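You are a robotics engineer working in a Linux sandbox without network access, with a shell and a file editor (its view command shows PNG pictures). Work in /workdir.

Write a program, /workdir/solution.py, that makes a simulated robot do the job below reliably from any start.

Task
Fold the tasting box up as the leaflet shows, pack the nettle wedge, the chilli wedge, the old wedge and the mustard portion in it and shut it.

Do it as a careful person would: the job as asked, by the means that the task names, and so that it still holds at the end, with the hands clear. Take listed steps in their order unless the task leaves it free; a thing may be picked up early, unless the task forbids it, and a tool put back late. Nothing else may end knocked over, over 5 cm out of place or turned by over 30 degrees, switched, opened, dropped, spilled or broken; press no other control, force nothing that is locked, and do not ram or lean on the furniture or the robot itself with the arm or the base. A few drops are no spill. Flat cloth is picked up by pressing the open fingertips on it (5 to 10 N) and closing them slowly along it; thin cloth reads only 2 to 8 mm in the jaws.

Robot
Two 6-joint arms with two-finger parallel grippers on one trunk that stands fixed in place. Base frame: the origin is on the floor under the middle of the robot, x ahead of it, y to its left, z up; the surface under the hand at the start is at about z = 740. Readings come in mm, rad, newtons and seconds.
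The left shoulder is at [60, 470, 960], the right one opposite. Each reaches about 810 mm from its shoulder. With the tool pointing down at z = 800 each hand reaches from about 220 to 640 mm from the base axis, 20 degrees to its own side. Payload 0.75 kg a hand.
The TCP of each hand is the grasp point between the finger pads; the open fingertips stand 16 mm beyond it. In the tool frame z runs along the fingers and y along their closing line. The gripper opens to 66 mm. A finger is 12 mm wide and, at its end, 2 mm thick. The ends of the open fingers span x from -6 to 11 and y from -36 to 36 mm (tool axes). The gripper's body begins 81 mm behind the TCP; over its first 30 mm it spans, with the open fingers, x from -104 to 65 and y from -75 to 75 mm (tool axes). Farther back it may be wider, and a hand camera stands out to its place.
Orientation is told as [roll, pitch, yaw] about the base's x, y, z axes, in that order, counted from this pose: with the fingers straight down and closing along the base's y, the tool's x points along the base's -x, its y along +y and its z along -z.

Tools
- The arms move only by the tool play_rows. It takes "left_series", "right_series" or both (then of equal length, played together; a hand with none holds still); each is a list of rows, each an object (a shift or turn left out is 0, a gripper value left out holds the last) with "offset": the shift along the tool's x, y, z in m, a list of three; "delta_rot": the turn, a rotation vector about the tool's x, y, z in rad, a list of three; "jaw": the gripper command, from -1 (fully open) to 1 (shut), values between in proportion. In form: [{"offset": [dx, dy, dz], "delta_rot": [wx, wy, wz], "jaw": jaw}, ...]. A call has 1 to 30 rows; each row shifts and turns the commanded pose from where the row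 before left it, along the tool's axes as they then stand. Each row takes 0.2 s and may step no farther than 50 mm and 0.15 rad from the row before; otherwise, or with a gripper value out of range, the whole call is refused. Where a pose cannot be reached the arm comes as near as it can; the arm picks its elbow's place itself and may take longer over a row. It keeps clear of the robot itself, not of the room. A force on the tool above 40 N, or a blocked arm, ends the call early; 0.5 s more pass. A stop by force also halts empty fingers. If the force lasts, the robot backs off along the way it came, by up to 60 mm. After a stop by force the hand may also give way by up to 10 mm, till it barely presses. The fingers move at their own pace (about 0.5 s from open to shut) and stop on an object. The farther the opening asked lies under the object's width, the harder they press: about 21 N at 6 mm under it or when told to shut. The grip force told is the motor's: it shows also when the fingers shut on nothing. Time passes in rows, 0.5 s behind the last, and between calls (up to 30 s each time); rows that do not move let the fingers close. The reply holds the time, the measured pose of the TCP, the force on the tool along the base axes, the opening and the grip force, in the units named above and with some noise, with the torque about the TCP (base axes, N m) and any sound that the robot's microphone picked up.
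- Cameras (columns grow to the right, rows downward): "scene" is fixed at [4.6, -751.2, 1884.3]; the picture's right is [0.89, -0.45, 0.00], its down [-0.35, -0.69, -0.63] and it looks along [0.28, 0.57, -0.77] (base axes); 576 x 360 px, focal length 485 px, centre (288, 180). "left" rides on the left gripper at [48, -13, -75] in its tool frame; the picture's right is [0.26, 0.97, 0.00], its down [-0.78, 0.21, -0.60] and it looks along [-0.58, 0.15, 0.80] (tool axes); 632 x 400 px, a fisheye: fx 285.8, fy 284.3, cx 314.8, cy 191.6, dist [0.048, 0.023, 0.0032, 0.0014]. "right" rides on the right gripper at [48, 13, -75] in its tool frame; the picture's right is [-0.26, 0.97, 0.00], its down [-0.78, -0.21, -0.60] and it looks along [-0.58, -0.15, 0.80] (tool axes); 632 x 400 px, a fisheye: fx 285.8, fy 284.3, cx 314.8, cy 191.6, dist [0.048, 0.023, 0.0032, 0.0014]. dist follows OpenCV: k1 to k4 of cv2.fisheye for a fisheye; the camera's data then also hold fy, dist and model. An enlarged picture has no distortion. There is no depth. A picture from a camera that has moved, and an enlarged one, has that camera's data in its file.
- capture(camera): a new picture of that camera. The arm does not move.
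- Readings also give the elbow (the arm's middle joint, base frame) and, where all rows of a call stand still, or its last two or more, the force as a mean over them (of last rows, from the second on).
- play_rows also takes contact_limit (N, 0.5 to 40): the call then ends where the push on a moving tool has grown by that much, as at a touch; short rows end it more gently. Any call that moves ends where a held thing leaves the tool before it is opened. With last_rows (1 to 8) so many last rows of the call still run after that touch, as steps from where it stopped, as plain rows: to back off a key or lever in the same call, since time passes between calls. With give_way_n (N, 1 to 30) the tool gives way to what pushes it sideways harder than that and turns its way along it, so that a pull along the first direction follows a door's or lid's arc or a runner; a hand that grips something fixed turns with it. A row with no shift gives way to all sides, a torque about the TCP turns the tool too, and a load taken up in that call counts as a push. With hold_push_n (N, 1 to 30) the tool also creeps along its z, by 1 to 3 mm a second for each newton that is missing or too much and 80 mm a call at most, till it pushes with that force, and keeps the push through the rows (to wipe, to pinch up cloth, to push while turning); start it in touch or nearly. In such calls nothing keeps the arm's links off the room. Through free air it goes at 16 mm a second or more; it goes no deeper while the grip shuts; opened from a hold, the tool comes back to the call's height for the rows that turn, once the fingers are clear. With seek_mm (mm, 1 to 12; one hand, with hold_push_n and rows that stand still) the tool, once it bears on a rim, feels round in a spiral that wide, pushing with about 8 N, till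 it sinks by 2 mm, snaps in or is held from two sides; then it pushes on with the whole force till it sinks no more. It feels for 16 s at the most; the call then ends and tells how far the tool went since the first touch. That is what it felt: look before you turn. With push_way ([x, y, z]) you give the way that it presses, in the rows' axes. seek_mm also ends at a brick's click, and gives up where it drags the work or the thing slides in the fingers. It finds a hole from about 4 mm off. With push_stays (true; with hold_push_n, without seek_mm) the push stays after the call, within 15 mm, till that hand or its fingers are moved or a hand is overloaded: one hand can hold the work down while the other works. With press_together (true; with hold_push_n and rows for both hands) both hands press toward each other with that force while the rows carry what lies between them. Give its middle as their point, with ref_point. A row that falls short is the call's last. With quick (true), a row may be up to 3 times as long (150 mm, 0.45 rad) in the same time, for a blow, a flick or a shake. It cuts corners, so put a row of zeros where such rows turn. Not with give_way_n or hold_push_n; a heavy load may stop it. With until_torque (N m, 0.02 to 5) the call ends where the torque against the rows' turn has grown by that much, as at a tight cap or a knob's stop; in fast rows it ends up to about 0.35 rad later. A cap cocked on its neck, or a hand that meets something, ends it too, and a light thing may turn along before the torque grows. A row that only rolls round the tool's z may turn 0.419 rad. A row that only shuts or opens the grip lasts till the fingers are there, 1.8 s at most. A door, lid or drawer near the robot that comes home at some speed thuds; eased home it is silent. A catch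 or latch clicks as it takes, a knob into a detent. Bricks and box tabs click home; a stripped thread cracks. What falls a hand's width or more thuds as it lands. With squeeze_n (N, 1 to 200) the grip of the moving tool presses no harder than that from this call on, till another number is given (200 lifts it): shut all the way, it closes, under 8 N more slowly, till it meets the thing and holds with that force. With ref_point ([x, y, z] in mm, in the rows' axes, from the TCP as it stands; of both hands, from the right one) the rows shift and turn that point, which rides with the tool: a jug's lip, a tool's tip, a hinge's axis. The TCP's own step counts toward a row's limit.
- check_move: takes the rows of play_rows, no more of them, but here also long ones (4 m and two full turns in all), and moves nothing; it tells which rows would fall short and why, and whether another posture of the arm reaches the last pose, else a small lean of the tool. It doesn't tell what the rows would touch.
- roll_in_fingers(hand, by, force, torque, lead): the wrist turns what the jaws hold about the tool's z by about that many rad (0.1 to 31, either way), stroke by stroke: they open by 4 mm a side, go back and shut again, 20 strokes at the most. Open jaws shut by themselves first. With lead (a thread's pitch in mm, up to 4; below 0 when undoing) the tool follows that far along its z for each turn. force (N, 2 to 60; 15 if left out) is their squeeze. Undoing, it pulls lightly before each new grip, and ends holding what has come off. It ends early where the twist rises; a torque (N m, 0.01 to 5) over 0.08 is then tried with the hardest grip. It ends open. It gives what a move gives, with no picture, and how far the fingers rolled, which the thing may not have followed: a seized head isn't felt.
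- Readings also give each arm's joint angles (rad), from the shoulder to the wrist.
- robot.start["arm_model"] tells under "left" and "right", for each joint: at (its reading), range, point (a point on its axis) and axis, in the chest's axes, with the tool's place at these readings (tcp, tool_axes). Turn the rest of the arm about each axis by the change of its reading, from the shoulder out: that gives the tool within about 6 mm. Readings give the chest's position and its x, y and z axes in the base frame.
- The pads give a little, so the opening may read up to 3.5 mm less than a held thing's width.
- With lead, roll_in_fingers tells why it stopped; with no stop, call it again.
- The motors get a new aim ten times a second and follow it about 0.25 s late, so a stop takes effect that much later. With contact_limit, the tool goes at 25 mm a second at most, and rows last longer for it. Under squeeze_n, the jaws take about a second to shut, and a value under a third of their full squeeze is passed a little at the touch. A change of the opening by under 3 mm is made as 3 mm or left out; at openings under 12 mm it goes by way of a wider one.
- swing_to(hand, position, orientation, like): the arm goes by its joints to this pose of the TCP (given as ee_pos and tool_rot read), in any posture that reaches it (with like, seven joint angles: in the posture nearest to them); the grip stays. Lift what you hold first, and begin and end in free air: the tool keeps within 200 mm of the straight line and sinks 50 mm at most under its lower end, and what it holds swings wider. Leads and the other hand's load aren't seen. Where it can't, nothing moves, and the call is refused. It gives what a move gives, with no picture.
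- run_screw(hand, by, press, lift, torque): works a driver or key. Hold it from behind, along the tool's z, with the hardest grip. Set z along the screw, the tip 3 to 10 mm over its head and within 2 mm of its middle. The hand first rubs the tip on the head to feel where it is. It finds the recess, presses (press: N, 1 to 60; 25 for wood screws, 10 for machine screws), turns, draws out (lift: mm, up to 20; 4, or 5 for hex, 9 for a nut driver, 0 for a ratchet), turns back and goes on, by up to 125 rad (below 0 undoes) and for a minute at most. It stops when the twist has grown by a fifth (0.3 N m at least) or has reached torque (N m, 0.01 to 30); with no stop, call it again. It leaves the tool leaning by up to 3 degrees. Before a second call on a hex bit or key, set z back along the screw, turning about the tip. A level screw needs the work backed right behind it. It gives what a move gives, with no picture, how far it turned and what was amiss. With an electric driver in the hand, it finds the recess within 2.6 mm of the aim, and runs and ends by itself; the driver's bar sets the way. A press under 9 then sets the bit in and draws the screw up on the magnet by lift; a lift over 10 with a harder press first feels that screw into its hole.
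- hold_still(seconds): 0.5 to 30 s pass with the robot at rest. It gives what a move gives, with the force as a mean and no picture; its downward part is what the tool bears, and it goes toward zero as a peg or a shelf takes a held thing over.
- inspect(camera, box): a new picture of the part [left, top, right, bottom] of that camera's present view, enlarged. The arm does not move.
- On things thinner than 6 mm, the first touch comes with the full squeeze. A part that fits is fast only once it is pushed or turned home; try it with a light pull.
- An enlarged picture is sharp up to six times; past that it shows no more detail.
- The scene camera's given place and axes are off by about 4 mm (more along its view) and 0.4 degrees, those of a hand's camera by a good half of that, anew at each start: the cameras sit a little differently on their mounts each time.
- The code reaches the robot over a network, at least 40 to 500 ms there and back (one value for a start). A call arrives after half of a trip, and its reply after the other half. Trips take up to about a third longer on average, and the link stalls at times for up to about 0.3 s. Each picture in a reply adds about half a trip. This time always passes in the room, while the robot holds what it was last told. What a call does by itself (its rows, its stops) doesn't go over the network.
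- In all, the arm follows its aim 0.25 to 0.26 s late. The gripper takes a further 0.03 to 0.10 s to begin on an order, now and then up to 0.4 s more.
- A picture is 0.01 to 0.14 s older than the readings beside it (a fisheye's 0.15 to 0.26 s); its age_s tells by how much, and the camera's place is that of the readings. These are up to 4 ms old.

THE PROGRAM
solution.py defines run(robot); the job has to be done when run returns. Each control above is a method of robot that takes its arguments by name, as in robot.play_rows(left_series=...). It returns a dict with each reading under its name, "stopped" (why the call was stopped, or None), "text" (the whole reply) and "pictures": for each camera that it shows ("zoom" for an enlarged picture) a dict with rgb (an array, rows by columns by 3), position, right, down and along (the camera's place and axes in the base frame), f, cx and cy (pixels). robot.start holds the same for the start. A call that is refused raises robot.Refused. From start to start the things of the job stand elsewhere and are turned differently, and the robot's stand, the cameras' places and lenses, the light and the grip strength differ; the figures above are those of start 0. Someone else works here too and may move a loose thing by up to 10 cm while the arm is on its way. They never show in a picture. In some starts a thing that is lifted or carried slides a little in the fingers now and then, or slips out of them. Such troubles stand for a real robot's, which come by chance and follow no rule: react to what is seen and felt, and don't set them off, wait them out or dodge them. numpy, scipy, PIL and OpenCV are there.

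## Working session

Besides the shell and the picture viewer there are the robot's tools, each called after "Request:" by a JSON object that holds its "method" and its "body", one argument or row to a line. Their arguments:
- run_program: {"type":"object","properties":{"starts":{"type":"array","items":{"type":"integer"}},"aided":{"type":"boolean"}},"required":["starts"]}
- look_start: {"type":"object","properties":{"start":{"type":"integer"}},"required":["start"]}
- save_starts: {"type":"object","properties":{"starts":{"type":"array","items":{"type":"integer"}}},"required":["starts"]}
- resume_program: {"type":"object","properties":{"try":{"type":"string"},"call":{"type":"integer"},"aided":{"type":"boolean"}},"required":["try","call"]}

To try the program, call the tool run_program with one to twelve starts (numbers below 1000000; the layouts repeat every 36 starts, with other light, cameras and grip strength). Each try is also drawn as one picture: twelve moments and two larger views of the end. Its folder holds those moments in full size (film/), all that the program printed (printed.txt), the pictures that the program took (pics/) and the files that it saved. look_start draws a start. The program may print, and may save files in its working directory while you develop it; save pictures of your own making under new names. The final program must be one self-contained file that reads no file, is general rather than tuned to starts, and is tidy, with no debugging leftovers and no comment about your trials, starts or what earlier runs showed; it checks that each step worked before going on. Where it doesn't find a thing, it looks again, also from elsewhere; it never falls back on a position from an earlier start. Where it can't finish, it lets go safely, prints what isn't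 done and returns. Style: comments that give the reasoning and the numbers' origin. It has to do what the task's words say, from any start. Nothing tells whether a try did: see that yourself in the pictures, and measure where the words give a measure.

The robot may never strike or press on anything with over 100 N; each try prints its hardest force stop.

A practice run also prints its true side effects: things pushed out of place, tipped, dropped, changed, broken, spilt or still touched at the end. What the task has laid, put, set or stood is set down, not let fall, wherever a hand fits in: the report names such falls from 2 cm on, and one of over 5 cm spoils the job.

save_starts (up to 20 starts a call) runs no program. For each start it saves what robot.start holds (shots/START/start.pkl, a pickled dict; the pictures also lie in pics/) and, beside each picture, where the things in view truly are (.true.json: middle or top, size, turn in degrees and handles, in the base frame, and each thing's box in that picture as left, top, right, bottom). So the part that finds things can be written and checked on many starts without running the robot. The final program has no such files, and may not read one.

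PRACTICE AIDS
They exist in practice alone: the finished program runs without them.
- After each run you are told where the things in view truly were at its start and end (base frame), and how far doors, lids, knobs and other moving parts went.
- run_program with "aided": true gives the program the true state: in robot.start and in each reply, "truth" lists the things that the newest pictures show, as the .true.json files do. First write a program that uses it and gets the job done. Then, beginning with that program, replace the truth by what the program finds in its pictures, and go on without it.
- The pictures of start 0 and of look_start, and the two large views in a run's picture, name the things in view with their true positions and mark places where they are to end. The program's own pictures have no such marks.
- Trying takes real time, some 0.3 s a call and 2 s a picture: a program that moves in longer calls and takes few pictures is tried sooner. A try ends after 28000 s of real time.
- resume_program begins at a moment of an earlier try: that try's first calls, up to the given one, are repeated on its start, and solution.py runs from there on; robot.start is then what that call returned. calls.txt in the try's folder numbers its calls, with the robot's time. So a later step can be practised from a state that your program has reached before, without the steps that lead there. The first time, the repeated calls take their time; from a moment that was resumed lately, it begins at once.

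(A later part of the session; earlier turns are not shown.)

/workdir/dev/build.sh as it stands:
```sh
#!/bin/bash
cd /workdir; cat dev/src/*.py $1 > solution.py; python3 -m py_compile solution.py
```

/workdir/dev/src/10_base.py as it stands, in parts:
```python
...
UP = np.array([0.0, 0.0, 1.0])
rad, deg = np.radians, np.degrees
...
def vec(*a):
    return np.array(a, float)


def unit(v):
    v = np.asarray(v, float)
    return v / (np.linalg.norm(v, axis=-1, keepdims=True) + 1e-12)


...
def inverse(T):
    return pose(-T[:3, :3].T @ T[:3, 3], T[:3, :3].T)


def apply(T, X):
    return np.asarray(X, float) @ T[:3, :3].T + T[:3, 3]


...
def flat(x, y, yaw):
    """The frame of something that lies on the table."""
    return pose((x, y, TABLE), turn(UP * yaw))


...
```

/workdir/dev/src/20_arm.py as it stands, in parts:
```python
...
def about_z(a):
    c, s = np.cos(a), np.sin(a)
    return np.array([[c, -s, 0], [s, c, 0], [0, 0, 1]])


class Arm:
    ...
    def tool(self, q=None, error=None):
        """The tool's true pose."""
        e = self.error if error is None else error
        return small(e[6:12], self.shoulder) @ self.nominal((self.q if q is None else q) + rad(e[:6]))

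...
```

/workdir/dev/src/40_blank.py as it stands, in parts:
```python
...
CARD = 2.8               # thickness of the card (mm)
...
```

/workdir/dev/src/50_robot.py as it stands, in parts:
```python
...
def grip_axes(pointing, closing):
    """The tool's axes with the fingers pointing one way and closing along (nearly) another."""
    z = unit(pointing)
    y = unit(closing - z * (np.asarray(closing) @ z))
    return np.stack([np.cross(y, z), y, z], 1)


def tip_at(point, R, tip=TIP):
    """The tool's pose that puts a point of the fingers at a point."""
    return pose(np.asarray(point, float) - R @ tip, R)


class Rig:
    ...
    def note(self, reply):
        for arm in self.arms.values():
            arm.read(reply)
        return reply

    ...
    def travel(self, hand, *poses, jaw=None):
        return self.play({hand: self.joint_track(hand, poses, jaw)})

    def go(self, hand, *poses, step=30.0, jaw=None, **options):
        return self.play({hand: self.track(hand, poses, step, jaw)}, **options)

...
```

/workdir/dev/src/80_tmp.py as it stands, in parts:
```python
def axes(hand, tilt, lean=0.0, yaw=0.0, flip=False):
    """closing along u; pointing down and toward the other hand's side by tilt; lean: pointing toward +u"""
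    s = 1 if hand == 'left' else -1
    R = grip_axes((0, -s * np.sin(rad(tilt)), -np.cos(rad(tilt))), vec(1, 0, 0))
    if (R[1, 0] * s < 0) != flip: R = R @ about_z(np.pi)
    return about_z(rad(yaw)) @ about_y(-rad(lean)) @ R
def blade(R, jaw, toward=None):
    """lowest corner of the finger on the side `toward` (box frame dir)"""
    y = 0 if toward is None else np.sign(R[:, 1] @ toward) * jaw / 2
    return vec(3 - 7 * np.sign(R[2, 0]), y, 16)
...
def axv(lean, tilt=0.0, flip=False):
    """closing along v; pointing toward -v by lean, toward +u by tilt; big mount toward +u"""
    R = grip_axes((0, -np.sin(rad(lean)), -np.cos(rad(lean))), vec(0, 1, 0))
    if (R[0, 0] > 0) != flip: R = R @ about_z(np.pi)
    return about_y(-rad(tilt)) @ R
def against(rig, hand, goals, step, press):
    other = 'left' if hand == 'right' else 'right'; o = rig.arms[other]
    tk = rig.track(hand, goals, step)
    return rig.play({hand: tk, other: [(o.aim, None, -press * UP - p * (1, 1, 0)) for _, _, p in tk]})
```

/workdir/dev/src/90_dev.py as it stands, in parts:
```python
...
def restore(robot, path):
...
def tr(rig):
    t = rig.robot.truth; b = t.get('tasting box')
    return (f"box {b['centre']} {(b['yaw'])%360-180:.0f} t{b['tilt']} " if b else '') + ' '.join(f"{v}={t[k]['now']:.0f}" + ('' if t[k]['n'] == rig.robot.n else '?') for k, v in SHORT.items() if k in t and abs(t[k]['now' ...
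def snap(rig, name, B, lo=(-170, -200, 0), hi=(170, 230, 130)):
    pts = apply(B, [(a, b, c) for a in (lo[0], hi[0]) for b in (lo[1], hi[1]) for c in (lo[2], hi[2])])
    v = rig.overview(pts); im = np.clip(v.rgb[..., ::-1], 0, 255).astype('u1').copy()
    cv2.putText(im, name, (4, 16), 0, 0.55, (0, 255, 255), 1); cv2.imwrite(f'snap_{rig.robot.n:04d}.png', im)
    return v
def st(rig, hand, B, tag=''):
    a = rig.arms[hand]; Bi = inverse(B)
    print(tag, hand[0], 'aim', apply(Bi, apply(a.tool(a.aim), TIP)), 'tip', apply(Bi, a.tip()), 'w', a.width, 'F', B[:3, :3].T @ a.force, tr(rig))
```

Request:
{"method": "resume_program", "body": {
  "try": "008_start33",
  "call": 66
}}

```text
start 33: the program ran to its end; ended at 302 s after 165 calls; force stops 0; side effects: none; picture: runs/022_start33/film.png
truly, at the start (base frame, mm): tasting box middle [382.0, 36.0, 741.0], turned 179.0 degrees; nettle wedge middle [610.0, 443.0, 752.0], turned -72.0 degrees; tasting box inside top [381.0, 34.0, 743.0], turned 179.0 degrees; chilli wedge middle [277.0, 322.0, 752.0], turned -84.0 degrees; old wedge middle [648.0, -295.0, 752.0], turned 108.0 degrees; mustard portion middle [619.0, -426.0, 752.0], turned 146.0 degrees; tasting box wall top middle [385.0, 189.0, 741.0], turned to -0.0 degrees (shut 90.0, open 0.0); tasting box inner wall middle [386.0, 218.0, 741.0], turned to -0.0 degrees (shut 90.0, open 0.0); tasting box front wall middle [385.0, 159.0, 741.0], turned to -0.0 degrees (shut 90.0, open 0.0); tasting box right front ear middle [267.0, 161.0, 741.0], turned to -0.0 degrees (shut 90.0, open 0.0); tasting box left front ear middle [503.0, 156.0, 741.0], turned to -0.0 degrees (shut 90.0, open 0.0); tasting box right side middle [263.0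, 39.0, 741.0], turned to 0.0 degrees (shut 90.0, open 0.0); tasting box left side middle [500.0, 33.0, 741.0], turned to 0.0 degrees (shut 90.0, open 0.0); tasting box right back ear middle [261.0, -84.0, 741.0], turned to 0.0 degrees (shut 90.0, open 0.0); tasting box back wall middle [378.0, -87.0, 741.0], turned to -0.0 degrees (shut 90.0, open 0.0); tasting box right lid wing middle [268.0, -206.0, 741.0], turned to 0.0 degrees (shut 90.0, open 0.0)
truly, at the end (base frame, mm): tasting box middle [382.0, 36.0, 741.0], turned 179.0 degrees; nettle wedge middle [610.0, 443.0, 752.0], turned -72.0 degrees; tasting box inside top [381.0, 34.0, 743.0], turned 179.0 degrees; chilli wedge middle [277.0, 322.0, 752.0], turned -84.0 degrees; old wedge middle [648.0, -295.0, 752.0], turned 108.0 degrees; mustard portion middle [619.0, -426.0, 752.0], turned 146.0 degrees; tasting box inner wall middle [386.0, 218.0, 741.0], turned to -0.0 degrees (shut 90.0, open 0.0); tasting box left front ear middle [503.0, 156.0, 741.0], turned to -0.0 degrees (shut 90.0, open 0.0); tasting box wall top middle [385.0, 189.0, 741.0], turned to -0.0 degrees (shut 90.0, open 0.0); tasting box front wall middle [385.0, 159.0, 741.0], turned to -0.0 degrees (shut 90.0, open 0.0); tasting box lid flap middle [373.0, -319.0, 741.0], turned to 0.0 degrees (shut 90.0, open 0.0); tasting box right front ear middle [267.0, 161.0, 741.0], turned to -0.0 degrees (shut 90.0, open 0.0); tasting box left side middle [500.0, 33.0, 741.0], turned to 0.0 degrees (shut 90.0, open 0.0); tasting box lid middle [376.0, -205.0, 741.0], turned to 0.0 degrees (shut 90.0, open 0.0); tasting box right lid wing middle [268.0, -206.0, 741.0], turned to 0.0 degrees (shut 90.0, open 0.0); tasting box left lid wing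 middle [483.0, -211.0, 741.0], turned to 0.0 degrees (shut 90.0, open 0.0)
truly, parts that move: tasting box wall top turns from 90 (shut) to 0 (open) degrees: -0 at the start, -0 to -0 on the way, -0 at the end; tasting box inner wall turns from 90 (shut) to 0 (open) degrees: -0 at the start, -0 to -0 on the way, -0 at the end; tasting box front wall turns from 90 (shut) to 0 (open) degrees: -0 at the start, -0 to -0 on the way, -0 at the end; tasting box right front ear turns from 90 (shut) to 0 (open) degrees: -0 at the start, -0 to -0 on the way, -0 at the end; tasting box left front ear turns from 90 (shut) to 0 (open) degrees: -0 at the start, -0 to -0 on the way, -0 at the end; tasting box right side turns from 90 (shut) to 0 (open) degrees: 0 at the start, 0 to 0 on the way, 0 at the end; tasting box left side turns from 90 (shut) to 0 (open) degrees: 0 at the start, 0 to 0 on the way, 0 at the end; tasting box right back ear turns from 90 (shut) to 0 (open) degrees: 0 at the start, 0 to 0 on the way, 0 at the end
-8.7 -20.2] tip [ 0.5  0.1 -0.3]
  want [  0.   9. -20.] read [ -1.3  12.7 -20. ] tip [ 0.1  0.7 -0.4]
  want [ -0.  -9. -20.] read [ -1.3 -12.8 -20.7] tip [ 0.6  0.1 -0.2]
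  want [  0.   0. -20.] read [ -1.    0.4 -19.3] tip [ 0.3  0.4 -0.3]
  want [  5.   0. -20.] read [  8.7   0.7 -15.7] tip [ 0.3  0.4 -0.3]
  want [ -5.  -0. -20.] read [-10.4   0.2 -22.2] tip [ 0.2  0.4 -0.3]
  want [ 10.   0. -20.] read [ 15.3   0.8 -15.4] tip [ 0.9  0.5 -0.1]
  want [-10.  -0. -20.] read [-18.6  -0.4 -21.2] tip [ 0.8  0.4 -0.2]
  want [  0.   0. -20.] read [  2.2   0.2 -12.8] tip [ 0.9  0.5 -0.1]
0 -35 [ -8.   44.8  89.7 -36.5  61.1  96.9]
  want [  0.   0. -20.] read [  0.1   1.9 -21.5] tip [-1.   0.4 -0. ]
  want [  0.   3. -20.] read [  1.6   6.2 -20.2] tip [-1.1  0.5  0. ]
  want [ -0.  -3. -20.] read [ -0.1  -4.9 -18.4] tip [-1.   0.2  0.1]
  want [  0.   6. -20.] read [  3.7  10.6 -18.8] tip [-1.1  0.6 -0. ]
  want [ -0.  -6. -20.] read [ -2.   -9.6 -20.7] tip [-0.8  0.1  0. ]
  want [  0.   9. -20.] read [  2.8  14.5 -18. ] tip [-1.1  0.8 -0. ]
  want [ -0.  -9. -20.] read [  1.5 -12.3 -23. ] tip [-0.7  0.1  0. ]
  want [  0.   0. -20.] read [  2.9   1.8 -20. ] tip [-0.9  0.5  0. ]
  want [  5.   0. -20.] read [  5.3  -0.6 -17.7] tip [-0.8  0.4  0.1]
  want [ -5.  -0. -20.] read [ -7.3   1.1 -21.2] tip [-1.   0.5  0.1]
  want [ 10.   0. -20.] read [ 18.4   2.1 -19.5] tip [-0.5  0.5 -0.1]
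  want [-10.  -0. -20.] read [-17.   -0.3 -21.8] tip [-0.9  0.4  0.1]
  want [  0.   0. -20.] read [  1.6  -1.4 -16.6] tip [-0.6  0.4  0. ]
0 35 [-36.8  45.7  87.8  40.9  62.2 -85. ]
  want [  0.   0. -20.] read [ -2.5  -1.4 -23.7] tip [ 1.5  0.1 -0.1]
  want [  0.   3. -20.] read [ -1.1   5.1 -21.3] tip [ 1.3  0.2 -0.1]
  want [ -0.  -3. -20.] read [  0.1  -6.2 -19.6] tip [ 1.5 -0.1  0. ]
  want [  0.   6. -20.] read [ -3.4   8.9 -19.9] tip [ 1.2  0.3 -0.1]
  want [ -0.  -6. -20.] read [  0.2 -10.8 -16.6] tip [ 1.5 -0.3  0.1]
  want [  0.   9. -20.] read [ -5.4  13.7 -22.5] tip [ 1.2  0.4 -0.2]
  want [ -0.  -9. -20.] read [  0.2 -14.1 -15.7] tip [ 1.5 -0.7  0.1]
  want [  0.   0. -20.] read [ -2.    1.1 -16.8] tip [ 1.3 -0.3  0. ]
  want [  5.   0. -20.] read [  8.2   0.2 -17.5] tip [ 1.5 -0.3  0. ]
  want [ -5.  -0. -20.] read [-11.4   0.2 -21.7] tip [ 1.2 -0.5  0. ]
  want [ 10.   0. -20.] read [ 14.4   0.4 -19.1] tip [ 1.6 -0.2 -0.1]
  want [-10.  -0. -20.] read [-15.9  -0.6 -22.9] tip [ 1.2 -0.5  0. ]
  want [  0.   0. -20.] read [  6.7  -0.8 -15.2] tip [ 1.3 -0.4  0. ]
```

```bash
cd /workdir && cat > dev/exp/e6.py <<'EOF'
def run(robot):
    rig, ex = restore(robot, '/workdir/runs/008_start33/ck_cal.pkl'); B = ex['B']; RB = B[:3, :3]
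    L = rig.arms['left']; H = rig.arms['right']
    snap(rig, 'start', B)
    Rr = axes('right', 45, 15); tr_ = blade(Rr, 0)
    hold = lambda z: B @ tip_at((112, 20, z), Rr, tr_)
    rig.travel('right', hold(60), jaw=0); rig.go('right', hold(10), hold(CARD), step=10)
    rig.go('right', (hold(CARD), 0, -18 * UP), (hold(CARD), 0, -18 * UP)); st(rig, 'right', B, 'hold'); print(deg(H.q))
    R = axv(15, 0); tp = vec(3, 33 * np.sign(R[1, 1]), 16)
    at = lambda v, z: B @ tip_at((114, v, z), R, tp)
    def show(tag): 
        print(tag, apply(inverse(B) @ L.tool(), tp), L.force, 'H', apply(inverse(B) @ H.tool(), tr_), H.force, tr(rig))
    rig.travel('left', at(161, 40), jaw=66); rig.go('left', at(161, 10), at(161, 0.6), (at(161, 0.6), 66, -2 * UP), step=10); show(f'== touch'); print(deg(L.q))
    for f in (1, 2, 4, 6, 8, 10):
        against(rig, 'left', [(at(153.5, 0.6), 66, RB @ (0, -f, -3))], 3, 18); show(f'edge {f}')
        rig.note(rig.robot.hold_still(seconds=2)); show('   +2s')
EOF
dev/build.sh dev/exp/e6.py
```

```text
(no output)
```

Request:
{"method": "resume_program", "body": {
  "try": "008_start33",
  "call": 66,
  "aided": true
}}

```text
start 33: the program ran to its end; ended at 119 s after 18 calls; force stops 0; side effects: wj box is still touched; wj box left side is still touched; wj box left front ear is still touched; picture: runs/023_start33/film.png
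truly, at the start (base frame, mm): tasting box middle [382.0, 36.0, 741.0], turned 179.0 degrees; nettle wedge middle [610.0, 443.0, 752.0], turned -72.0 degrees; tasting box inside top [381.0, 34.0, 743.0], turned 179.0 degrees; chilli wedge middle [277.0, 322.0, 752.0], turned -84.0 degrees; old wedge middle [648.0, -295.0, 752.0], turned 108.0 degrees; mustard portion middle [619.0, -426.0, 752.0], turned 146.0 degrees; tasting box wall top middle [385.0, 189.0, 741.0], turned to -0.0 degrees (shut 90.0, open 0.0); tasting box inner wall middle [386.0, 218.0, 741.0], turned to -0.0 degrees (shut 90.0, open 0.0); tasting box front wall middle [385.0, 159.0, 741.0], turned to -0.0 degrees (shut 90.0, open 0.0); tasting box right front ear middle [267.0, 161.0, 741.0], turned to -0.0 degrees (shut 90.0, open 0.0); tasting box left front ear middle [503.0, 156.0, 741.0], turned to -0.0 degrees (shut 90.0, open 0.0); tasting box right side middle [263.0, 39.0, 741.0], turned to 0.0 degrees (shut 90.0, open 0.0); tasting box left side middle [500.0, 33.0, 741.0], turned to 0.0 degrees (shut 90.0, open 0.0); tasting box right back ear middle [261.0, -84.0, 741.0], turned to 0.0 degrees (shut 90.0, open 0.0); tasting box back wall middle [378.0, -87.0, 741.0], turned to -0.0 degrees (shut 90.0, open 0.0); tasting box right lid wing middle [268.0, -206.0, 741.0], turned to 0.0 degrees (shut 90.0, open 0.0)
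truly, at the end (base frame, mm): tasting box middle [367.0, 7.0, 742.0], turned 178.0 degrees; nettle wedge middle [610.0, 443.0, 752.0], turned -72.0 degrees; tasting box inside top [367.0, 5.0, 743.0], turned 178.0 degrees; chilli wedge middle [277.0, 322.0, 752.0], turned -84.0 degrees; old wedge middle [648.0, -295.0, 752.0], turned 108.0 degrees; mustard portion middle [619.0, -426.0, 752.0], turned 146.0 degrees; tasting box left front ear middle [490.0, 125.0, 743.0], turned to 2.7 degrees (shut 90.0, open 0.0); tasting box left side middle [485.0, 2.0, 741.0], turned to 0.0 degrees (shut 90.0, open 0.0); tasting box front wall middle [372.0, 130.0, 742.0], turned to 0.0 degrees (shut 90.0, open 0.0); tasting box wall top middle [373.0, 160.0, 742.0], turned to 0.0 degrees (shut 90.0, open 0.0); tasting box inner wall middle [374.0, 190.0, 742.0], turned to 0.0 degrees (shut 90.0, open 0.0); tasting box left back ear middle [480.0, -120.0, 742.0], turned to 0.0 degrees (shut 90.0, open 0.0); tasting box back wall middle [362.0, -116.0, 742.0], turned to -0.0 degrees (shut 90.0, open 0.0); tasting box right front ear middle [254.0, 134.0, 742.0], turned to 0.0 degrees (shut 90.0, open 0.0); tasting box right side middle [249.0, 12.0, 742.0], turned to -0.0 degrees (shut 90.0, open 0.0); leaflet middle [740.0, 30.0, 873.0], turned -82.0 degrees
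truly, parts that move: tasting box wall top turns from 90 (shut) to 0 (open) degrees: -0 at the start, -0 to -0 on the way, 0 at the end; tasting box inner wall turns from 90 (shut) to 0 (open) degrees: -0 at the start, -0 to -0 on the way, 0 at the end; tasting box front wall turns from 90 (shut) to 0 (open) degrees: -0 at the start, -0 to -0 on the way, 0 at the end; tasting box right front ear turns from 90 (shut) to 0 (open) degrees: -0 at the start, -0 to -0 on the way, 0 at the end; tasting box left front ear turns from 90 (shut) to 0 (open) degrees: -0 at the start, -0 to 2.7 on the way, 2.7 at the end; tasting box right side turns from 90 (shut) to 0 (open) degrees: 0 at the start, 0 to 0 on the way, -0 at the end; tasting box left side turns from 90 (shut) to 0 (open) degrees: 0 at the start, 0 to 0 on the way, 0 at the end; tasting box right back ear turns from 90 (shut) to 0 (open) degrees: 0 at the start, 0 to 0 on the way, 0 at the end
hold r aim [110.6  25.3   7.9] tip [107.9  25.4   8.2] w 0.0 F [-0.9 -0.4 21.7] box [382.0, 36.0, 742.0] -1 t0 
[ 45.5  60.9  60.9  50.5  27.4 -92.7]
== touch [112.  160.6   0.6] [ 0.6 -0.1  5.7] H [109.3  20.    3.1] [-1.2  0.  20.9] box [382.0, 36.0, 742.0] -1 t0 
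[-31.1  46.6  77.1 -14.4  50.  -19.8]
edge 1 [113.6 158.    0.7] [-7.5  6.9  5.4] H [107.5  21.8   3.2] [-0.2 -1.3 18.7] box [382.0, 36.0, 742.0] -1 t0 
   +2s [113.9 157.4   0.8] [-6.5  6.7  4.8] H [107.4  21.9   3.2] [-0.9 -2.3 17.3] box [382.0, 36.0, 742.0] -1 t0 
edge 2 [113.4 153.6   0.7] [-2.6  5.2  4.1] H [103.7  25.5   3. ] [ 0.5 -0.9 14.9] box [381.0, 36.0, 742.0] -1 t0 
   +2s [113.5 153.5   0.5] [-2.5  5.1  6.1] H [103.4  25.8   2.9] [-0.6  0.5 14.2] box [381.0, 36.0, 742.0] -1 t0 
edge 4 [113.6 153.3   0.7] [0.1 5.4 5. ] H [95.9 31.5  2.8] [-0.8 -0.7 10.6] box [382.0, 36.0, 742.0] -1 t0 
   +2s [114.4 150.6   0.8] [ 1.3  4.5 -0.1] H [95.6 31.9  2.9] [-0.8 -1.3 11. ] box [381.0, 34.0, 742.0] -2 t0 
edge 6 [110.2 142.6   1. ] [-0.7  4.5 -1. ] H [89.2 36.3  2.5] [-2.1 -2.5 11.2] box [378.0, 25.0, 742.0] -2 t0 
   +2s [110.3 141.7   1.5] [-1.   4.7 -0.7] H [89.  36.5  2.5] [-1.2 -3.   9.3] box [378.0, 24.0, 742.0] -2 t0 fFE=1
edge 8 [106.7 133.1   2. ] [ 4.4  1.9 -2.8] H [85.7 39.9  2.6] [ 0.9 -0.1  9.2] box [374.0, 16.0, 741.0] -2 t0 fFE=1
   +2s [106.8 132.4   2.6] [ 5.   1.3 -3. ] H [85.5 40.1  2.7] [ 1.1 -1.   9.6] box [374.0, 15.0, 742.0] -2 t0 fFE=2
edge 10 [101.  124.6   2.8] [ 0.4  3.2 -1.5] H [80.1 44.   2.4] [4.7 1.9 8.2] box [368.0, 7.0, 741.0] -2 t0 fFE=2
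   +2s [101.8 122.7   3.8] [ 1.8  2.4 -1.1] H [79.6 44.3  2.4] [3.  1.7 8.5] box [367.0, 7.0, 742.0] -2 t0 fFE=3
```

```bash
cd /workdir && cat > dev/exp/e8.py <<'EOF'
def run(robot):
    rig, ex = restore(robot, '/workdir/runs/008_start33/ck_cal.pkl'); B = ex['B']; RB = B[:3, :3]
    hand = 'left'; a = rig.arms[hand]
    snap(rig, 'start', B)
    P = apply(B, (0, 60, CARD)); out = unit((P - a.shoulder) * (1, 1, 0)); lat = np.cross(UP, out)
    for name, tilt, side, roll, jaw in [('vert', 0, 0, 0, 0), ('corner', 0, 30, 90, 0), ('outer', 0, 20, 0, 0), ('corner+outer', 10, 30, 60, 0), ('open', 0, 10, 0, 66)]:
        R = grip_axes(out * np.tan(rad(tilt)) + lat * np.tan(rad(side)) - UP, lat) @ about_z(rad(roll)); tip = blade(R, jaw, None if jaw == 0 else -UP)
        at = lambda s, z: tip_at(P + s * lat + z * UP, R, tip)
        rig.travel(hand, at(0, 40), jaw=jaw); rig.go(hand, at(0, 10), at(0, 0), (at(0, 0), jaw, -15 * UP), step=10); print(name)
        for s in (10, 25, 40, 10, -15, -30):
            r = rig.go(hand, (at(s, 0), jaw, -15 * UP), step=4); p = apply(a.tool(), tip) - P; W = a.force
            print('  ', s, 'tip', vec(p @ out, p @ lat, p[2]), 'F', -vec(W @ out, W @ lat, W[2]), tr(rig))
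        s = (apply(a.tool(), tip) - P) @ lat
        rig.go(hand, (at(s, 0), jaw, -15 * UP), at(s, 0), at(s, 40))
EOF
dev/build.sh dev/exp/e8.py
```

```text
(no output)
```

Request:
{"method": "resume_program", "body": {
  "try": "008_start33",
  "call": 66,
  "aided": true
}}

```text
start 33: the program ran to its end; ended at 172 s after 46 calls; force stops 0; side effects: none; picture: runs/024_start33/film.png
truly, at the start (base frame, mm): tasting box middle [382.0, 36.0, 741.0], turned 179.0 degrees; nettle wedge middle [610.0, 443.0, 752.0], turned -72.0 degrees; tasting box inside top [381.0, 34.0, 743.0], turned 179.0 degrees; chilli wedge middle [277.0, 322.0, 752.0], turned -84.0 degrees; old wedge middle [648.0, -295.0, 752.0], turned 108.0 degrees; mustard portion middle [619.0, -426.0, 752.0], turned 146.0 degrees; tasting box wall top middle [385.0, 189.0, 741.0], turned to -0.0 degrees (shut 90.0, open 0.0); tasting box inner wall middle [386.0, 218.0, 741.0], turned to -0.0 degrees (shut 90.0, open 0.0); tasting box front wall middle [385.0, 159.0, 741.0], turned to -0.0 degrees (shut 90.0, open 0.0); tasting box right front ear middle [267.0, 161.0, 741.0], turned to -0.0 degrees (shut 90.0, open 0.0); tasting box left front ear middle [503.0, 156.0, 741.0], turned to -0.0 degrees (shut 90.0, open 0.0); tasting box right side middle [263.0, 39.0, 741.0], turned to 0.0 degrees (shut 90.0, open 0.0); tasting box left side middle [500.0, 33.0, 741.0], turned to 0.0 degrees (shut 90.0, open 0.0); tasting box right back ear middle [261.0, -84.0, 741.0], turned to 0.0 degrees (shut 90.0, open 0.0); tasting box back wall middle [378.0, -87.0, 741.0], turned to -0.0 degrees (shut 90.0, open 0.0); tasting box right lid wing middle [268.0, -206.0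, 741.0], turned to 0.0 degrees (shut 90.0, open 0.0)
truly, at the end (base frame, mm): tasting box middle [356.0, -2.0, 742.0], turned -178.0 degrees; nettle wedge middle [610.0, 443.0, 752.0], turned -72.0 degrees; tasting box inside top [356.0, -4.0, 743.0], turned -178.0 degrees; chilli wedge middle [277.0, 322.0, 752.0], turned -84.0 degrees; old wedge middle [648.0, -295.0, 752.0], turned 108.0 degrees; mustard portion middle [619.0, -426.0, 752.0], turned 146.0 degrees; tasting box front wall middle [352.0, 121.0, 742.0], turned to 0.0 degrees (shut 90.0, open 0.0); tasting box wall top middle [351.0, 151.0, 742.0], turned to -0.0 degrees (shut 90.0, open 0.0); tasting box left front ear middle [470.0, 124.0, 742.0], turned to 0.0 degrees (shut 90.0, open 0.0); tasting box inner wall middle [350.0, 181.0, 742.0], turned to -0.0 degrees (shut 90.0, open 0.0); tasting box left side middle [474.0, 2.0, 742.0], turned to 0.0 degrees (shut 90.0, open 0.0); tasting box right front ear middle [234.0, 117.0, 742.0], turned to 0.0 degrees (shut 90.0, open 0.0); tasting box right side middle [237.0, -6.0, 742.0], turned to 0.0 degrees (shut 90.0, open 0.0); tasting box lid flap middle [367.0, -356.0, 742.0], turned to 0.0 degrees (shut 90.0, open 0.0); tasting box back wall middle [360.0, -125.0, 742.0], turned to -0.0 degrees (shut 90.0, open 0.0); tasting box left back ear middle [478.0, -121.0, 742.0], turned to 0.0 degrees (shut 90.0, open 0.0)
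truly, parts that move: tasting box wall top turns from 90 (shut) to 0 (open) degrees: -0 at the start, -0 to -0 on the way, -0 at the end; tasting box inner wall turns from 90 (shut) to 0 (open) degrees: -0 at the start, -0 to -0 on the way, -0 at the end; tasting box front wall turns from 90 (shut) to 0 (open) degrees: -0 at the start, -0 to -0 on the way, 0 at the end; tasting box right front ear turns from 90 (shut) to 0 (open) degrees: -0 at the start, -0 to -0 on the way, 0 at the end; tasting box left front ear turns from 90 (shut) to 0 (open) degrees: -0 at the start, -0 to -0 on the way, 0 at the end; tasting box right side turns from 90 (shut) to 0 (open) degrees: 0 at the start, 0 to 0 on the way, 0 at the end; tasting box left side turns from 90 (shut) to 0 (open) degrees: 0 at the start, 0 to 0 on the way, 0 at the end; tasting box right back ear turns from 90 (shut) to 0 (open) degrees: 0 at the start, 0 to 0 on the way, 0 at the end
vert
   10 tip [-0.4 -1.   0.2] F [  2.1   3.2 -15. ] box [382.0, 36.0, 741.0] -1 t0 
   25 tip [-0.3  1.5  0.3] F [  2.6   6.1 -13.4] box [383.0, 37.0, 741.0] -2 t0 
   40 tip [ 1.  14.   0.1] F [  1.2   7.5 -15.6] box [393.0, 44.0, 741.0] -2 t0 
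   10 tip [ 1.  16.2  0.3] F [-7.5 -2.9 -9. ] box [394.0, 45.0, 741.0] -2 t0 
   -15 tip [0.3 4.3 0.5] F [ -1.5  -4.8 -10.9] box [386.0, 38.0, 741.0] -1 t0 
   -30 tip [ 0.7 -9.2  0.5] F [  5.   -6.7 -15.1] box [376.0, 29.0, 741.0] -1 t0 
corner
   10 tip [-0.8 -1.2 -0.6] F [ -2.3   5.1 -13.3] box [376.0, 29.0, 741.0] -1 t0 
   25 tip [ 0.4  6.1 -0.5] F [ -1.2   5.8 -10.8] box [382.0, 33.0, 741.0] -1 t0 
   40 tip [ 1.8 20.5 -0.4] F [ -2.8   5.6 -10.3] box [393.0, 41.0, 741.0] -2 t0 
   10 tip [ 0.3 19.5 -0.7] F [  1.   -4.3 -12.6] box [392.0, 42.0, 741.0] -2 t0 
   -15 tip [-1.9  3.5 -0.5] F [  4.9  -7.3 -14. ] box [380.0, 33.0, 742.0] -1 t0 
   -30 tip [ -1.4 -11.   -0.6] F [  4.   -7.2 -15.2] box [370.0, 23.0, 741.0] 0 t0 
outer
   10 tip [-1.4  0.3  0.5] F [ -1.    4.  -13.7] box [371.0, 22.0, 741.0] 0 t0 
   25 tip [-0.2  3.8  0.5] F [ -1.4   6.  -13.2] box [374.0, 23.0, 741.0] -1 t0 
   40 tip [ 1.5 18.9  0.3] F [ -4.5   6.8 -13. ] box [385.0, 31.0, 741.0] -1 t0 
   10 tip [ 1.6 18.8  0.3] F [  2.6  -4.6 -14. ] box [386.0, 31.0, 741.0] -1 t0 
   -15 tip [-0.2  6.   0.3] F [  4.3  -7.6 -15.2] box [376.0, 24.0, 741.0] 0 t0 
   -30 tip [-0.2 -8.8  0.6] F [  5.3  -6.7 -15.6] box [366.0, 15.0, 741.0] 0 t0 
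corner+outer
   10 tip [-0.9  0.3 -0.3] F [  0.8   4.6 -13.2] box [366.0, 14.0, 741.0] 0 t0 
   25 tip [ 1.2  6.3 -0. ] F [-2.3  4.9 -9.5] box [371.0, 16.0, 741.0] -1 t0 
   40 tip [ 2.5 22.  -0.2] F [ -1.5   5.6 -10.8] box [383.0, 25.0, 741.0] -1 t0 
   10 tip [ 0.3 21.1 -0.1] F [  1.3  -5.2 -13. ] box [381.0, 26.0, 741.0] -1 t0 
   -15 tip [-1.5  6.9 -0.2] F [  3.6  -7.7 -17.1] box [371.0, 18.0, 741.0] 0 t0 
   -30 tip [ -1.2 -10.4  -0.2] F [  5.6  -5.8 -18.6] box [360.0, 7.0, 741.0] 1 t0 
open
   10 tip [ 0.4 -0.1  0.4] F [ -0.4   3.2 -17.5] box [360.0, 5.0, 742.0] 1 t0 
   25 tip [0.4 0.1 0.7] F [  4.9   7.  -17.3] box [361.0, 5.0, 742.0] 1 t0 
   40 tip [ 3.4 14.6  0.6] F [  0.5   7.1 -15.4] box [372.0, 12.0, 742.0] 0 t0 
   10 tip [ 2.6 14.3  0.5] F [-5.1 -2.7 -9.4] box [371.0, 12.0, 742.0] 0 t0 
   -15 tip [0.1 0.6 0.5] F [  5.2  -5.2 -12.3] box [362.0, 6.0, 742.0] 1 t0 
   -30 tip [ 1.2 -9.   0.5] F [  3.4  -6.5 -15.2] box [357.0, -1.0, 742.0] 2 t0
```

```bash
cd /workdir
cat > dev/exp/e8.py <<'EOF'
def run(robot):
    rig, ex = restore(robot, '/workdir/runs/008_start33/ck_cal.pkl'); B = ex['B']; RB = B[:3, :3]
    hand = 'right'; a = rig.arms[hand]
    snap(rig, 'start', B); sg = 1
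    for u, v, tilt, lean in [(30, -20, 35, 0), (30, -20, 45, 0), (30, -20, 35, 15), (30, -20, 45, 15), (30, -20, 45, -15), (30, -20, 52, 0), (118, -20, 45, 15), (118, -20, 35, 15), (118, -20, 25, 25)]:
        P = apply(B, (u, v, CARD)); out = unit((P - a.shoulder) * (1, 1, 0)); lat = np.cross(UP, out)
        R = RB @ axes('right', tilt, lean); tip = blade(R, 0)
        at = lambda s, z: tip_at(P + s * lat + z * UP, R, tip)
        rig.travel(hand, at(0, 40), jaw=0); rig.go(hand, at(0, 10), at(0, 0), (at(0, 0), 0, -12 * UP), step=10); print(u, tilt, lean, deg(a.q))
        for s in (0, 35, -35):
            r = rig.go(hand, (at(s, 0), 0, -12 * UP), step=4); p = apply(a.tool(), tip) - P; W = a.force
            print('  ', s, 'tip', vec(p @ out, p @ lat, p[2]), 'F', -vec(W @ out, W @ lat, W[2]), tr(rig))
        s = (apply(a.tool(), tip) - P) @ lat
        rig.go(hand, (at(s, 0), 0, -12 * UP), at(s, 0), at(s, 40))
        t = rig.robot.truth['tasting box']; B = flat(t['centre'][0], t['centre'][1], rad(t['yaw'] - 180))
EOF
dev/build.sh dev/exp/e8.py
```

```text
(no output)
```

Request:
{"method": "resume_program", "body": {
  "try": "008_start33",
  "call": 66,
  "aided": true
}}

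```text
start 33: the program ran to its end; ended at 205 s after 55 calls; force stops 0; side effects: none; picture: runs/025_start33/film.png
truly, at the start (base frame, mm): tasting box middle [382.0, 36.0, 741.0], turned 179.0 degrees; nettle wedge middle [610.0, 443.0, 752.0], turned -72.0 degrees; tasting box inside top [381.0, 34.0, 743.0], turned 179.0 degrees; chilli wedge middle [277.0, 322.0, 752.0], turned -84.0 degrees; old wedge middle [648.0, -295.0, 752.0], turned 108.0 degrees; mustard portion middle [619.0, -426.0, 752.0], turned 146.0 degrees; tasting box wall top middle [385.0, 189.0, 741.0], turned to -0.0 degrees (shut 90.0, open 0.0); tasting box inner wall middle [386.0, 218.0, 741.0], turned to -0.0 degrees (shut 90.0, open 0.0); tasting box front wall middle [385.0, 159.0, 741.0], turned to -0.0 degrees (shut 90.0, open 0.0); tasting box right front ear middle [267.0, 161.0, 741.0], turned to -0.0 degrees (shut 90.0, open 0.0); tasting box left front ear middle [503.0, 156.0, 741.0], turned to -0.0 degrees (shut 90.0, open 0.0); tasting box right side middle [263.0, 39.0, 741.0], turned to 0.0 degrees (shut 90.0, open 0.0); tasting box left side middle [500.0, 33.0, 741.0], turned to 0.0 degrees (shut 90.0, open 0.0); tasting box right back ear middle [261.0, -84.0, 741.0], turned to 0.0 degrees (shut 90.0, open 0.0); tasting box back wall middle [378.0, -87.0, 741.0], turned to -0.0 degrees (shut 90.0, open 0.0); tasting box right lid wing middle [268.0, -206.0, 741.0], turned to 0.0 degrees (shut 90.0, open 0.0)
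truly, at the end (base frame, mm): tasting box middle [428.0, 12.0, 742.0], turned 177.0 degrees; nettle wedge middle [610.0, 443.0, 752.0], turned -72.0 degrees; tasting box inside top [428.0, 10.0, 743.0], turned 177.0 degrees; chilli wedge middle [277.0, 322.0, 752.0], turned -84.0 degrees; old wedge middle [648.0, -295.0, 752.0], turned 108.0 degrees; mustard portion middle [619.0, -426.0, 752.0], turned 146.0 degrees; tasting box left side middle [546.0, 4.0, 741.0], turned to -0.0 degrees (shut 90.0, open 0.0); tasting box left back ear middle [538.0, -118.0, 742.0], turned to 0.2 degrees (shut 90.0, open 0.0); tasting box left front ear middle [553.0, 127.0, 742.0], turned to 0.0 degrees (shut 90.0, open 0.0); tasting box back wall middle [420.0, -111.0, 742.0], turned to -0.0 degrees (shut 90.0, open 0.0); tasting box front wall middle [435.0, 135.0, 742.0], turned to 0.0 degrees (shut 90.0, open 0.0); leaflet middle [740.0, 30.0, 873.0], turned -82.0 degrees; tasting box wall top middle [437.0, 164.0, 742.0], turned to -0.0 degrees (shut 90.0, open 0.0); tasting box left lid wing middle [521.0, -239.0, 742.0], turned to 0.0 degrees (shut 90.0, open 0.0); tasting box right side middle [310.0, 19.0, 742.0], turned to 0.0 degrees (shut 90.0, open 0.0); tasting box inner wall middle [439.0, 194.0, 742.0], turned to -0.0 degrees (shut 90.0, open 0.0)
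truly, parts that move: tasting box wall top turns from 90 (shut) to 0 (open) degrees: -0 at the start, -0 to -0 on the way, -0 at the end; tasting box inner wall turns from 90 (shut) to 0 (open) degrees: -0 at the start, -0 to -0 on the way, -0 at the end; tasting box front wall turns from 90 (shut) to 0 (open) degrees: -0 at the start, -0 to -0 on the way, 0 at the end; tasting box right front ear turns from 90 (shut) to 0 (open) degrees: -0 at the start, -0 to -0 on the way, 0 at the end; tasting box left front ear turns from 90 (shut) to 0 (open) degrees: -0 at the start, -0 to -0 on the way, 0 at the end; tasting box right side turns from 90 (shut) to 0 (open) degrees: 0 at the start, 0 to 0 on the way, 0 at the end; tasting box left side turns from 90 (shut) to 0 (open) degrees: 0 at the start, -0.1 to 0 on the way, -0 at the end; tasting box right back ear turns from 90 (shut) to 0 (open) degrees: 0 at the start, 0 to 0 on the way, 0 at the end
   35 tip [ 0.1 11.3 -0.1] F [ -0.8   5.4 -10.1] box [374.0, 43.0, 741.0] -1 t0 
   -35 tip [ -1.1 -12.8   0.2] F [  5.6  -5.3 -13.1] box [392.0, 30.0, 741.0] -2 t0 
30 45 0 [ 43.9  50.9  81.5  64.2  33.7 -99.4]
   0 tip [-0.6 -0.7  0.1] F [ -1.3  -0.4 -12.6] box [394.0, 31.0, 741.0] -2 t0 
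   35 tip [ 1.1 12.5  0.1] F [-0.5  4.9 -7.6] box [386.0, 40.0, 741.0] -2 t0 
   -35 tip [ -1.  -12.2  -0.1] F [  5.   -5.  -11.9] box [404.0, 25.0, 741.0] -3 t0 
30 35 15 [ 48.9  47.9  83.8  40.5  18.5 -83.4]
   0 tip [ 0.2 -0.1  0.1] F [ -3.7   0.9 -12.1] box [406.0, 27.0, 741.0] -3 t0 
   35 tip [ 0.2 10.2 -0.3] F [  1.2   4.6 -10.5] box [399.0, 34.0, 741.0] -2 t0 
   -35 tip [  0.4 -11.6   0.3] F [  4.1  -5.  -12.7] box [416.0, 21.0, 741.0] -3 t0 
30 45 15 [  44.5   49.    87.2   81.3   22.8 -126.8]
   0 tip [ 0.2 -1.   0.2] F [ -1.    0.3 -12.3] box [418.0, 21.0, 741.0] -3 t0 
   35 tip [ 0.8 34.6  0. ] F [-3.9  0.8 -8.9] box [418.0, 21.0, 741.0] -3 t0 
   -35 tip [  0.9 -36.2   0.4] F [  2.6  -1.5 -10.7] box [418.0, 21.0, 741.0] -3 t0 
30 45 -15 [ 38.2  58.8  65.2  53.8  52.  -80.3]
   0 tip [-0.4 -2.7  0.1] F [  4.6  -0.7 -13.4] box [418.0, 21.0, 741.0] -3 t0 
   35 tip [ 2.1 34.6  0.1] F [-4.9  1.8 -7.3] box [418.0, 21.0, 741.0] -3 t0 
   -35 tip [ -0.3 -37.7   0.2] F [  2.1   0.7 -12.2] box [418.0, 21.0, 741.0] -3 t0 
30 52 0 [  39.6   53.4   80.6   75.6   38.8 -113.1]
   0 tip [-0.7 -0.2 -0.1] F [  1.3  -0.1 -13.5] box [418.0, 21.0, 741.0] -3 t0 
   35 tip [ 0.9 33.7 -0.2] F [-4.5  0.4 -8.6] box [418.0, 21.0, 741.0] -3 t0 
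   -35 tip [  0.2 -35.6   0.1] F [  5.2  -1.8 -11.8] box [418.0, 21.0, 741.0] -3 t0 
118 45 15 [  37.7   59.3   64.3   55.6   31.6 -103.2]
   0 tip [ 0.3 -0.6 -0.5] F [ -3.5   1.1 -11.8] box [418.0, 21.0, 741.0] -3 t0 
   35 tip [ 1.3 33.3  0.1] F [-5.9  0.7 -8.5] box [418.0, 21.0, 741.0] -3 t0 
   -35 tip [  0.7 -36.4  -1.2] F [  6.2  -1.8 -12. ] box [416.0, 21.0, 742.0] -3 t0 
118 35 15 [ 40.7  59.4  59.2  29.1  33.2 -76.4]
   0 tip [ 1.4 -0.9  0.4] F [  1.1  -0.5 -12. ] box [415.0, 21.0, 741.0] -3 t0 
   35 tip [1.3 6.8 0.2] F [ 0.2  5.  -9.9] box [410.0, 26.0, 741.0] -3 t0 
   -35 tip [ 1.  -9.3  0.3] F [  5.1  -5.4 -11.3] box [421.0, 15.0, 741.0] -3 t0 
118 25 25 [ 44.9  58.   60.9  -0.4  27.7 -51.8]
   0 tip [ 0.7 -1.   0.5] F [ -2.5  -0.2 -10.3] box [422.0, 16.0, 741.0] -3 t0 
   35 tip [2.1 8.3 0.6] F [  1.5   4.5 -10.6] box [416.0, 22.0, 741.0] -3 t0 
   -35 tip [ 1.7 -6.6  0.6] F [  3.4  -5.3 -11.3] box [427.0, 12.0, 741.0] -3 t0
```

```bash
cd /workdir
cat > dev/exp/e9.py <<'EOF'
def run(robot):
    rig, ex = restore(robot, '/workdir/runs/008_start33/ck_cal.pkl'); B = ex['B']; RB = B[:3, :3]
    L = rig.arms['left']; H = rig.arms['right']
    snap(rig, 'start', B)
    Rr = axes('right', 35); tr_ = blade(Rr, 0)
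    hold = lambda z: B @ tip_at((0, 40, z), Rr, tr_)
    rig.travel('right', hold(60), jaw=0); rig.go('right', hold(10), hold(CARD), step=10)
    rig.go('right', (hold(CARD), 0, -18 * UP), (hold(CARD), 0, -18 * UP)); st(rig, 'right', B, 'hold')
    for lean, jaw, dn in ((52, 66, 3), (58, 20, 3), (52, 66, 8), (60, 0, 3), (40, 66, 6), (25, 66, 8)):
        R = axv(lean); tp = vec(3, (jaw / 2 + 2) * np.sign(R[1, 1]), 16)
        at = lambda v, z: B @ tip_at((0, v, z), R, tp)
        def show(tag): print(tag, apply(inverse(B) @ L.tool(), tp), L.force, 'H', apply(inverse(B) @ H.tool(), tr_), tr(rig))
        try:
            rig.travel('left', at(220, 50), jaw=jaw); rig.go('left', at(220, 10), at(220, 0), (at(220, 0), jaw, -dn * UP), step=10); show(f'== {lean} {jaw} {dn} touch')
        except Trouble as e: print(e); continue
        for f in (2, 5, 9):
            against(rig, 'left', [(at(210, 0), jaw, RB @ (0, -f, -dn))], 3, 18); show(f'edge {f}')
        snap(rig, f'{lean}', B)
        if rig.robot.truth['front wall']['now'] > 2: break
        against(rig, 'left', [(at(210, 0), jaw, 0 * UP), (at(222, 0), jaw, 0 * UP), (at(222, 50), jaw, 0 * UP)], 10, 18)
        t = rig.robot.truth['tasting box']; B = flat(t['centre'][0], t['centre'][1], rad(t['yaw'] - 180))
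EOF
dev/build.sh dev/exp/e9.py
```

```text
(no output)
```

Request:
{"method": "resume_program", "body": {
  "try": "008_start33",
  "call": 66,
  "aided": true
}}

```text
start 33: the program ran to its end; ended at 145 s after 41 calls; force stops 1, the hardest at 51 N; side effects: none; picture: runs/026_start33/film.png
truly, at the start (base frame, mm): tasting box middle [382.0, 36.0, 741.0], turned 179.0 degrees; nettle wedge middle [610.0, 443.0, 752.0], turned -72.0 degrees; tasting box inside top [381.0, 34.0, 743.0], turned 179.0 degrees; chilli wedge middle [277.0, 322.0, 752.0], turned -84.0 degrees; old wedge middle [648.0, -295.0, 752.0], turned 108.0 degrees; mustard portion middle [619.0, -426.0, 752.0], turned 146.0 degrees; tasting box wall top middle [385.0, 189.0, 741.0], turned to -0.0 degrees (shut 90.0, open 0.0); tasting box inner wall middle [386.0, 218.0, 741.0], turned to -0.0 degrees (shut 90.0, open 0.0); tasting box front wall middle [385.0, 159.0, 741.0], turned to -0.0 degrees (shut 90.0, open 0.0); tasting box right front ear middle [267.0, 161.0, 741.0], turned to -0.0 degrees (shut 90.0, open 0.0); tasting box left front ear middle [503.0, 156.0, 741.0], turned to -0.0 degrees (shut 90.0, open 0.0); tasting box right side middle [263.0, 39.0, 741.0], turned to 0.0 degrees (shut 90.0, open 0.0); tasting box left side middle [500.0, 33.0, 741.0], turned to 0.0 degrees (shut 90.0, open 0.0); tasting box right back ear middle [261.0, -84.0, 741.0], turned to 0.0 degrees (shut 90.0, open 0.0); tasting box back wall middle [378.0, -87.0, 741.0], turned to -0.0 degrees (shut 90.0, open 0.0); tasting box right lid wing middle [268.0, -206.0, 741.0], turned to 0.0 degrees (shut 90.0, open 0.0)
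truly, at the end (base frame, mm): tasting box middle [373.0, 3.0, 742.0], turned 180.0 degrees; nettle wedge middle [610.0, 443.0, 752.0], turned -72.0 degrees; tasting box inside top [373.0, 1.0, 743.0], turned 180.0 degrees; chilli wedge middle [277.0, 322.0, 752.0], turned -84.0 degrees; old wedge middle [648.0, -295.0, 752.0], turned 108.0 degrees; mustard portion middle [619.0, -426.0, 752.0], turned 146.0 degrees; tasting box front wall middle [374.0, 126.0, 742.0], turned to 0.0 degrees (shut 90.0, open 0.0); tasting box wall top middle [374.0, 156.0, 742.0], turned to -0.0 degrees (shut 90.0, open 0.0); tasting box inner wall middle [374.0, 185.0, 742.0], turned to -0.0 degrees (shut 90.0, open 0.0); tasting box left front ear middle [492.0, 125.0, 742.0], turned to 0.0 degrees (shut 90.0, open 0.0); tasting box right front ear middle [256.0, 126.0, 742.0], turned to 0.0 degrees (shut 90.0, open 0.0); tasting box left side middle [491.0, 2.0, 742.0], turned to 0.0 degrees (shut 90.0, open 0.0); tasting box right side middle [255.0, 3.0, 742.0], turned to 0.0 degrees (shut 90.0, open 0.0); tasting box back wall middle [372.0, -121.0, 741.0], turned to -0.0 degrees (shut 90.0, open 0.0); tasting box left back ear middle [490.0, -121.0, 742.0], turned to 0.0 degrees (shut 90.0, open 0.0); tasting box right back ear middle [254.0, -119.0, 742.0], turned to 0.0 degrees (shut 90.0, open 0.0)
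truly, parts that move: tasting box wall top turns from 90 (shut) to 0 (open) degrees: -0 at the start, -0 to -0 on the way, -0 at the end; tasting box inner wall turns from 90 (shut) to 0 (open) degrees: -0 at the start, -0 to -0 on the way, -0 at the end; tasting box front wall turns from 90 (shut) to 0 (open) degrees: -0 at the start, -0 to -0 on the way, 0 at the end; tasting box right front ear turns from 90 (shut) to 0 (open) degrees: -0 at the start, -0 to -0 on the way, 0 at the end; tasting box left front ear turns from 90 (shut) to 0 (open) degrees: -0 at the start, -0 to -0 on the way, 0 at the end; tasting box right side turns from 90 (shut) to 0 (open) degrees: 0 at the start, 0 to 0 on the way, 0 at the end; tasting box left side turns from 90 (shut) to 0 (open) degrees: 0 at the start, 0 to 0 on the way, 0 at the end; tasting box right back ear turns from 90 (shut) to 0 (open) degrees: 0 at the start, 0 to 0 on the way, 0 at the end
hold r aim [-0.  46.1  7.1] tip [-0.7 46.6  7.1] w 0.0 F [ 4.7  8.2 18.5] box [381.0, 36.0, 741.0] -1 t0 
== 52 66 3 touch [ -1.6 221.1  -0. ] [-3.8  0.1  7.8] H [-0.6 40.5  2.8] box [381.0, 36.0, 741.0] -1 t0 
edge 2 [  0.3 219.4   0.3] [-7.2 13.8 15.3] H [-0.5 40.5  2.8] box [381.0, 36.0, 741.0] -1 t0 
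edge 5 [ -1.2 209.    0.7] [-3.2  7.   4. ] H [-0.6 40.4  2.8] box [381.0, 35.0, 741.0] -1 t0 
edge 9 [ -0.9 208.    0.6] [-2.8  9.3  0.7] H [-1.2 40.3  3. ] box [381.0, 34.0, 741.0] -1 t0 
== 58 20 3 touch [ -1.1 220.9   7. ] [-12.7   2.3  27.1] H [ 0.2 44.8  2.5] box [381.0, 34.0, 741.0] -1 t0 
edge 2 [  3.8 219.7   6.5] [-13.2  14.3  28.9] H [ 0.3 44.8  2.3] box [381.0, 34.0, 741.0] -1 t0 
edge 5 [  5.9 214.7   6.8] [-6.1 11.2 19.6] H [-0.1 45.6  2.5] box [381.0, 35.0, 741.0] -1 t0 
edge 9 [ -0.1 201.6   7.5] [-4.8  8.1 15.8] H [-3.6 48.2  2.8] box [378.0, 38.0, 741.0] -1 t0 
== 52 66 8 touch [ -2.1 221.1  -0.1] [-1.4  1.9 11.1] H [-1.7 43.9  2.8] box [376.0, 38.0, 741.0] -1 t0 
edge 2 [ -1.4 220.2   0.2] [-8.2 13.5 16.1] H [-1.6 43.9  2.6] box [376.0, 38.0, 741.0] -1 t0 
edge 5 [ -0.3 217.2   0.4] [-5.5 13.1 12.8] H [-1.6 44.1  2.5] box [376.0, 39.0, 741.0] -1 t0 
edge 9 [ -0.9 211.4   0.5] [-1.1 11.   7. ] H [-1.8 45.1  2.7] box [376.0, 38.0, 741.0] -1 t0 
   call 93 play_rows [] stopped in row 6 (left hand): the force on the tool passed its limit at 51 N (the readings are from after the stop); the commanded pose is now the measured one
a move was stopped: stopped in row 6 (left hand): the force on the tool passed its limit at 51 N (the readings are from after the stop); the commanded pose is now the measured one
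== 40 66 6 touch [  1.3 220.8   0.6] [-0.5 -0.9  2.3] H [-1.3 45.8  2.8] box [376.0, 38.0, 742.0] -1 t0 
edge 2 [ -1.3 208.3   0.8] [-4.   2.1  2.5] H [-5.8 53.9  6.9] box [376.0, 33.0, 741.0] -1 t0 
edge 5 [ -3.5 202.3   1.4] [-2.1  1.8  0.5] H [-13.4  61.6  12.9] box [376.0, 27.0, 741.0] -1 t0 
edge 9 [ -8.1 194.    3.6] [-1.9  1.9 -0.7] H [-22.8  69.5  17.2] box [375.0, 21.0, 742.0] -1 t0 
== 25 66 8 touch [  2.5 221.5   0.3] [1.5 0.3 4.7] H [-1.6 66.7  8.6] box [375.0, 21.0, 742.0] -1 t0 
edge 2 [  1.9 214.6   0.5] [-4.3  6.6  5. ] H [-4.1 73.4 13.5] box [375.0, 21.0, 742.0] -1 t0 
edge 5 [ -4.4 202.8   1.7] [-1.9  2.3  1.4] H [-12.9  80.1  14.3] box [374.0, 11.0, 741.0] 0 t0 
edge 9 [ -7.4 194.2   2.9] [ 0.9  0.4 -0.2] H [-23.2  88.3  17.8] box [373.0, 3.0, 742.0] 0 t0
```

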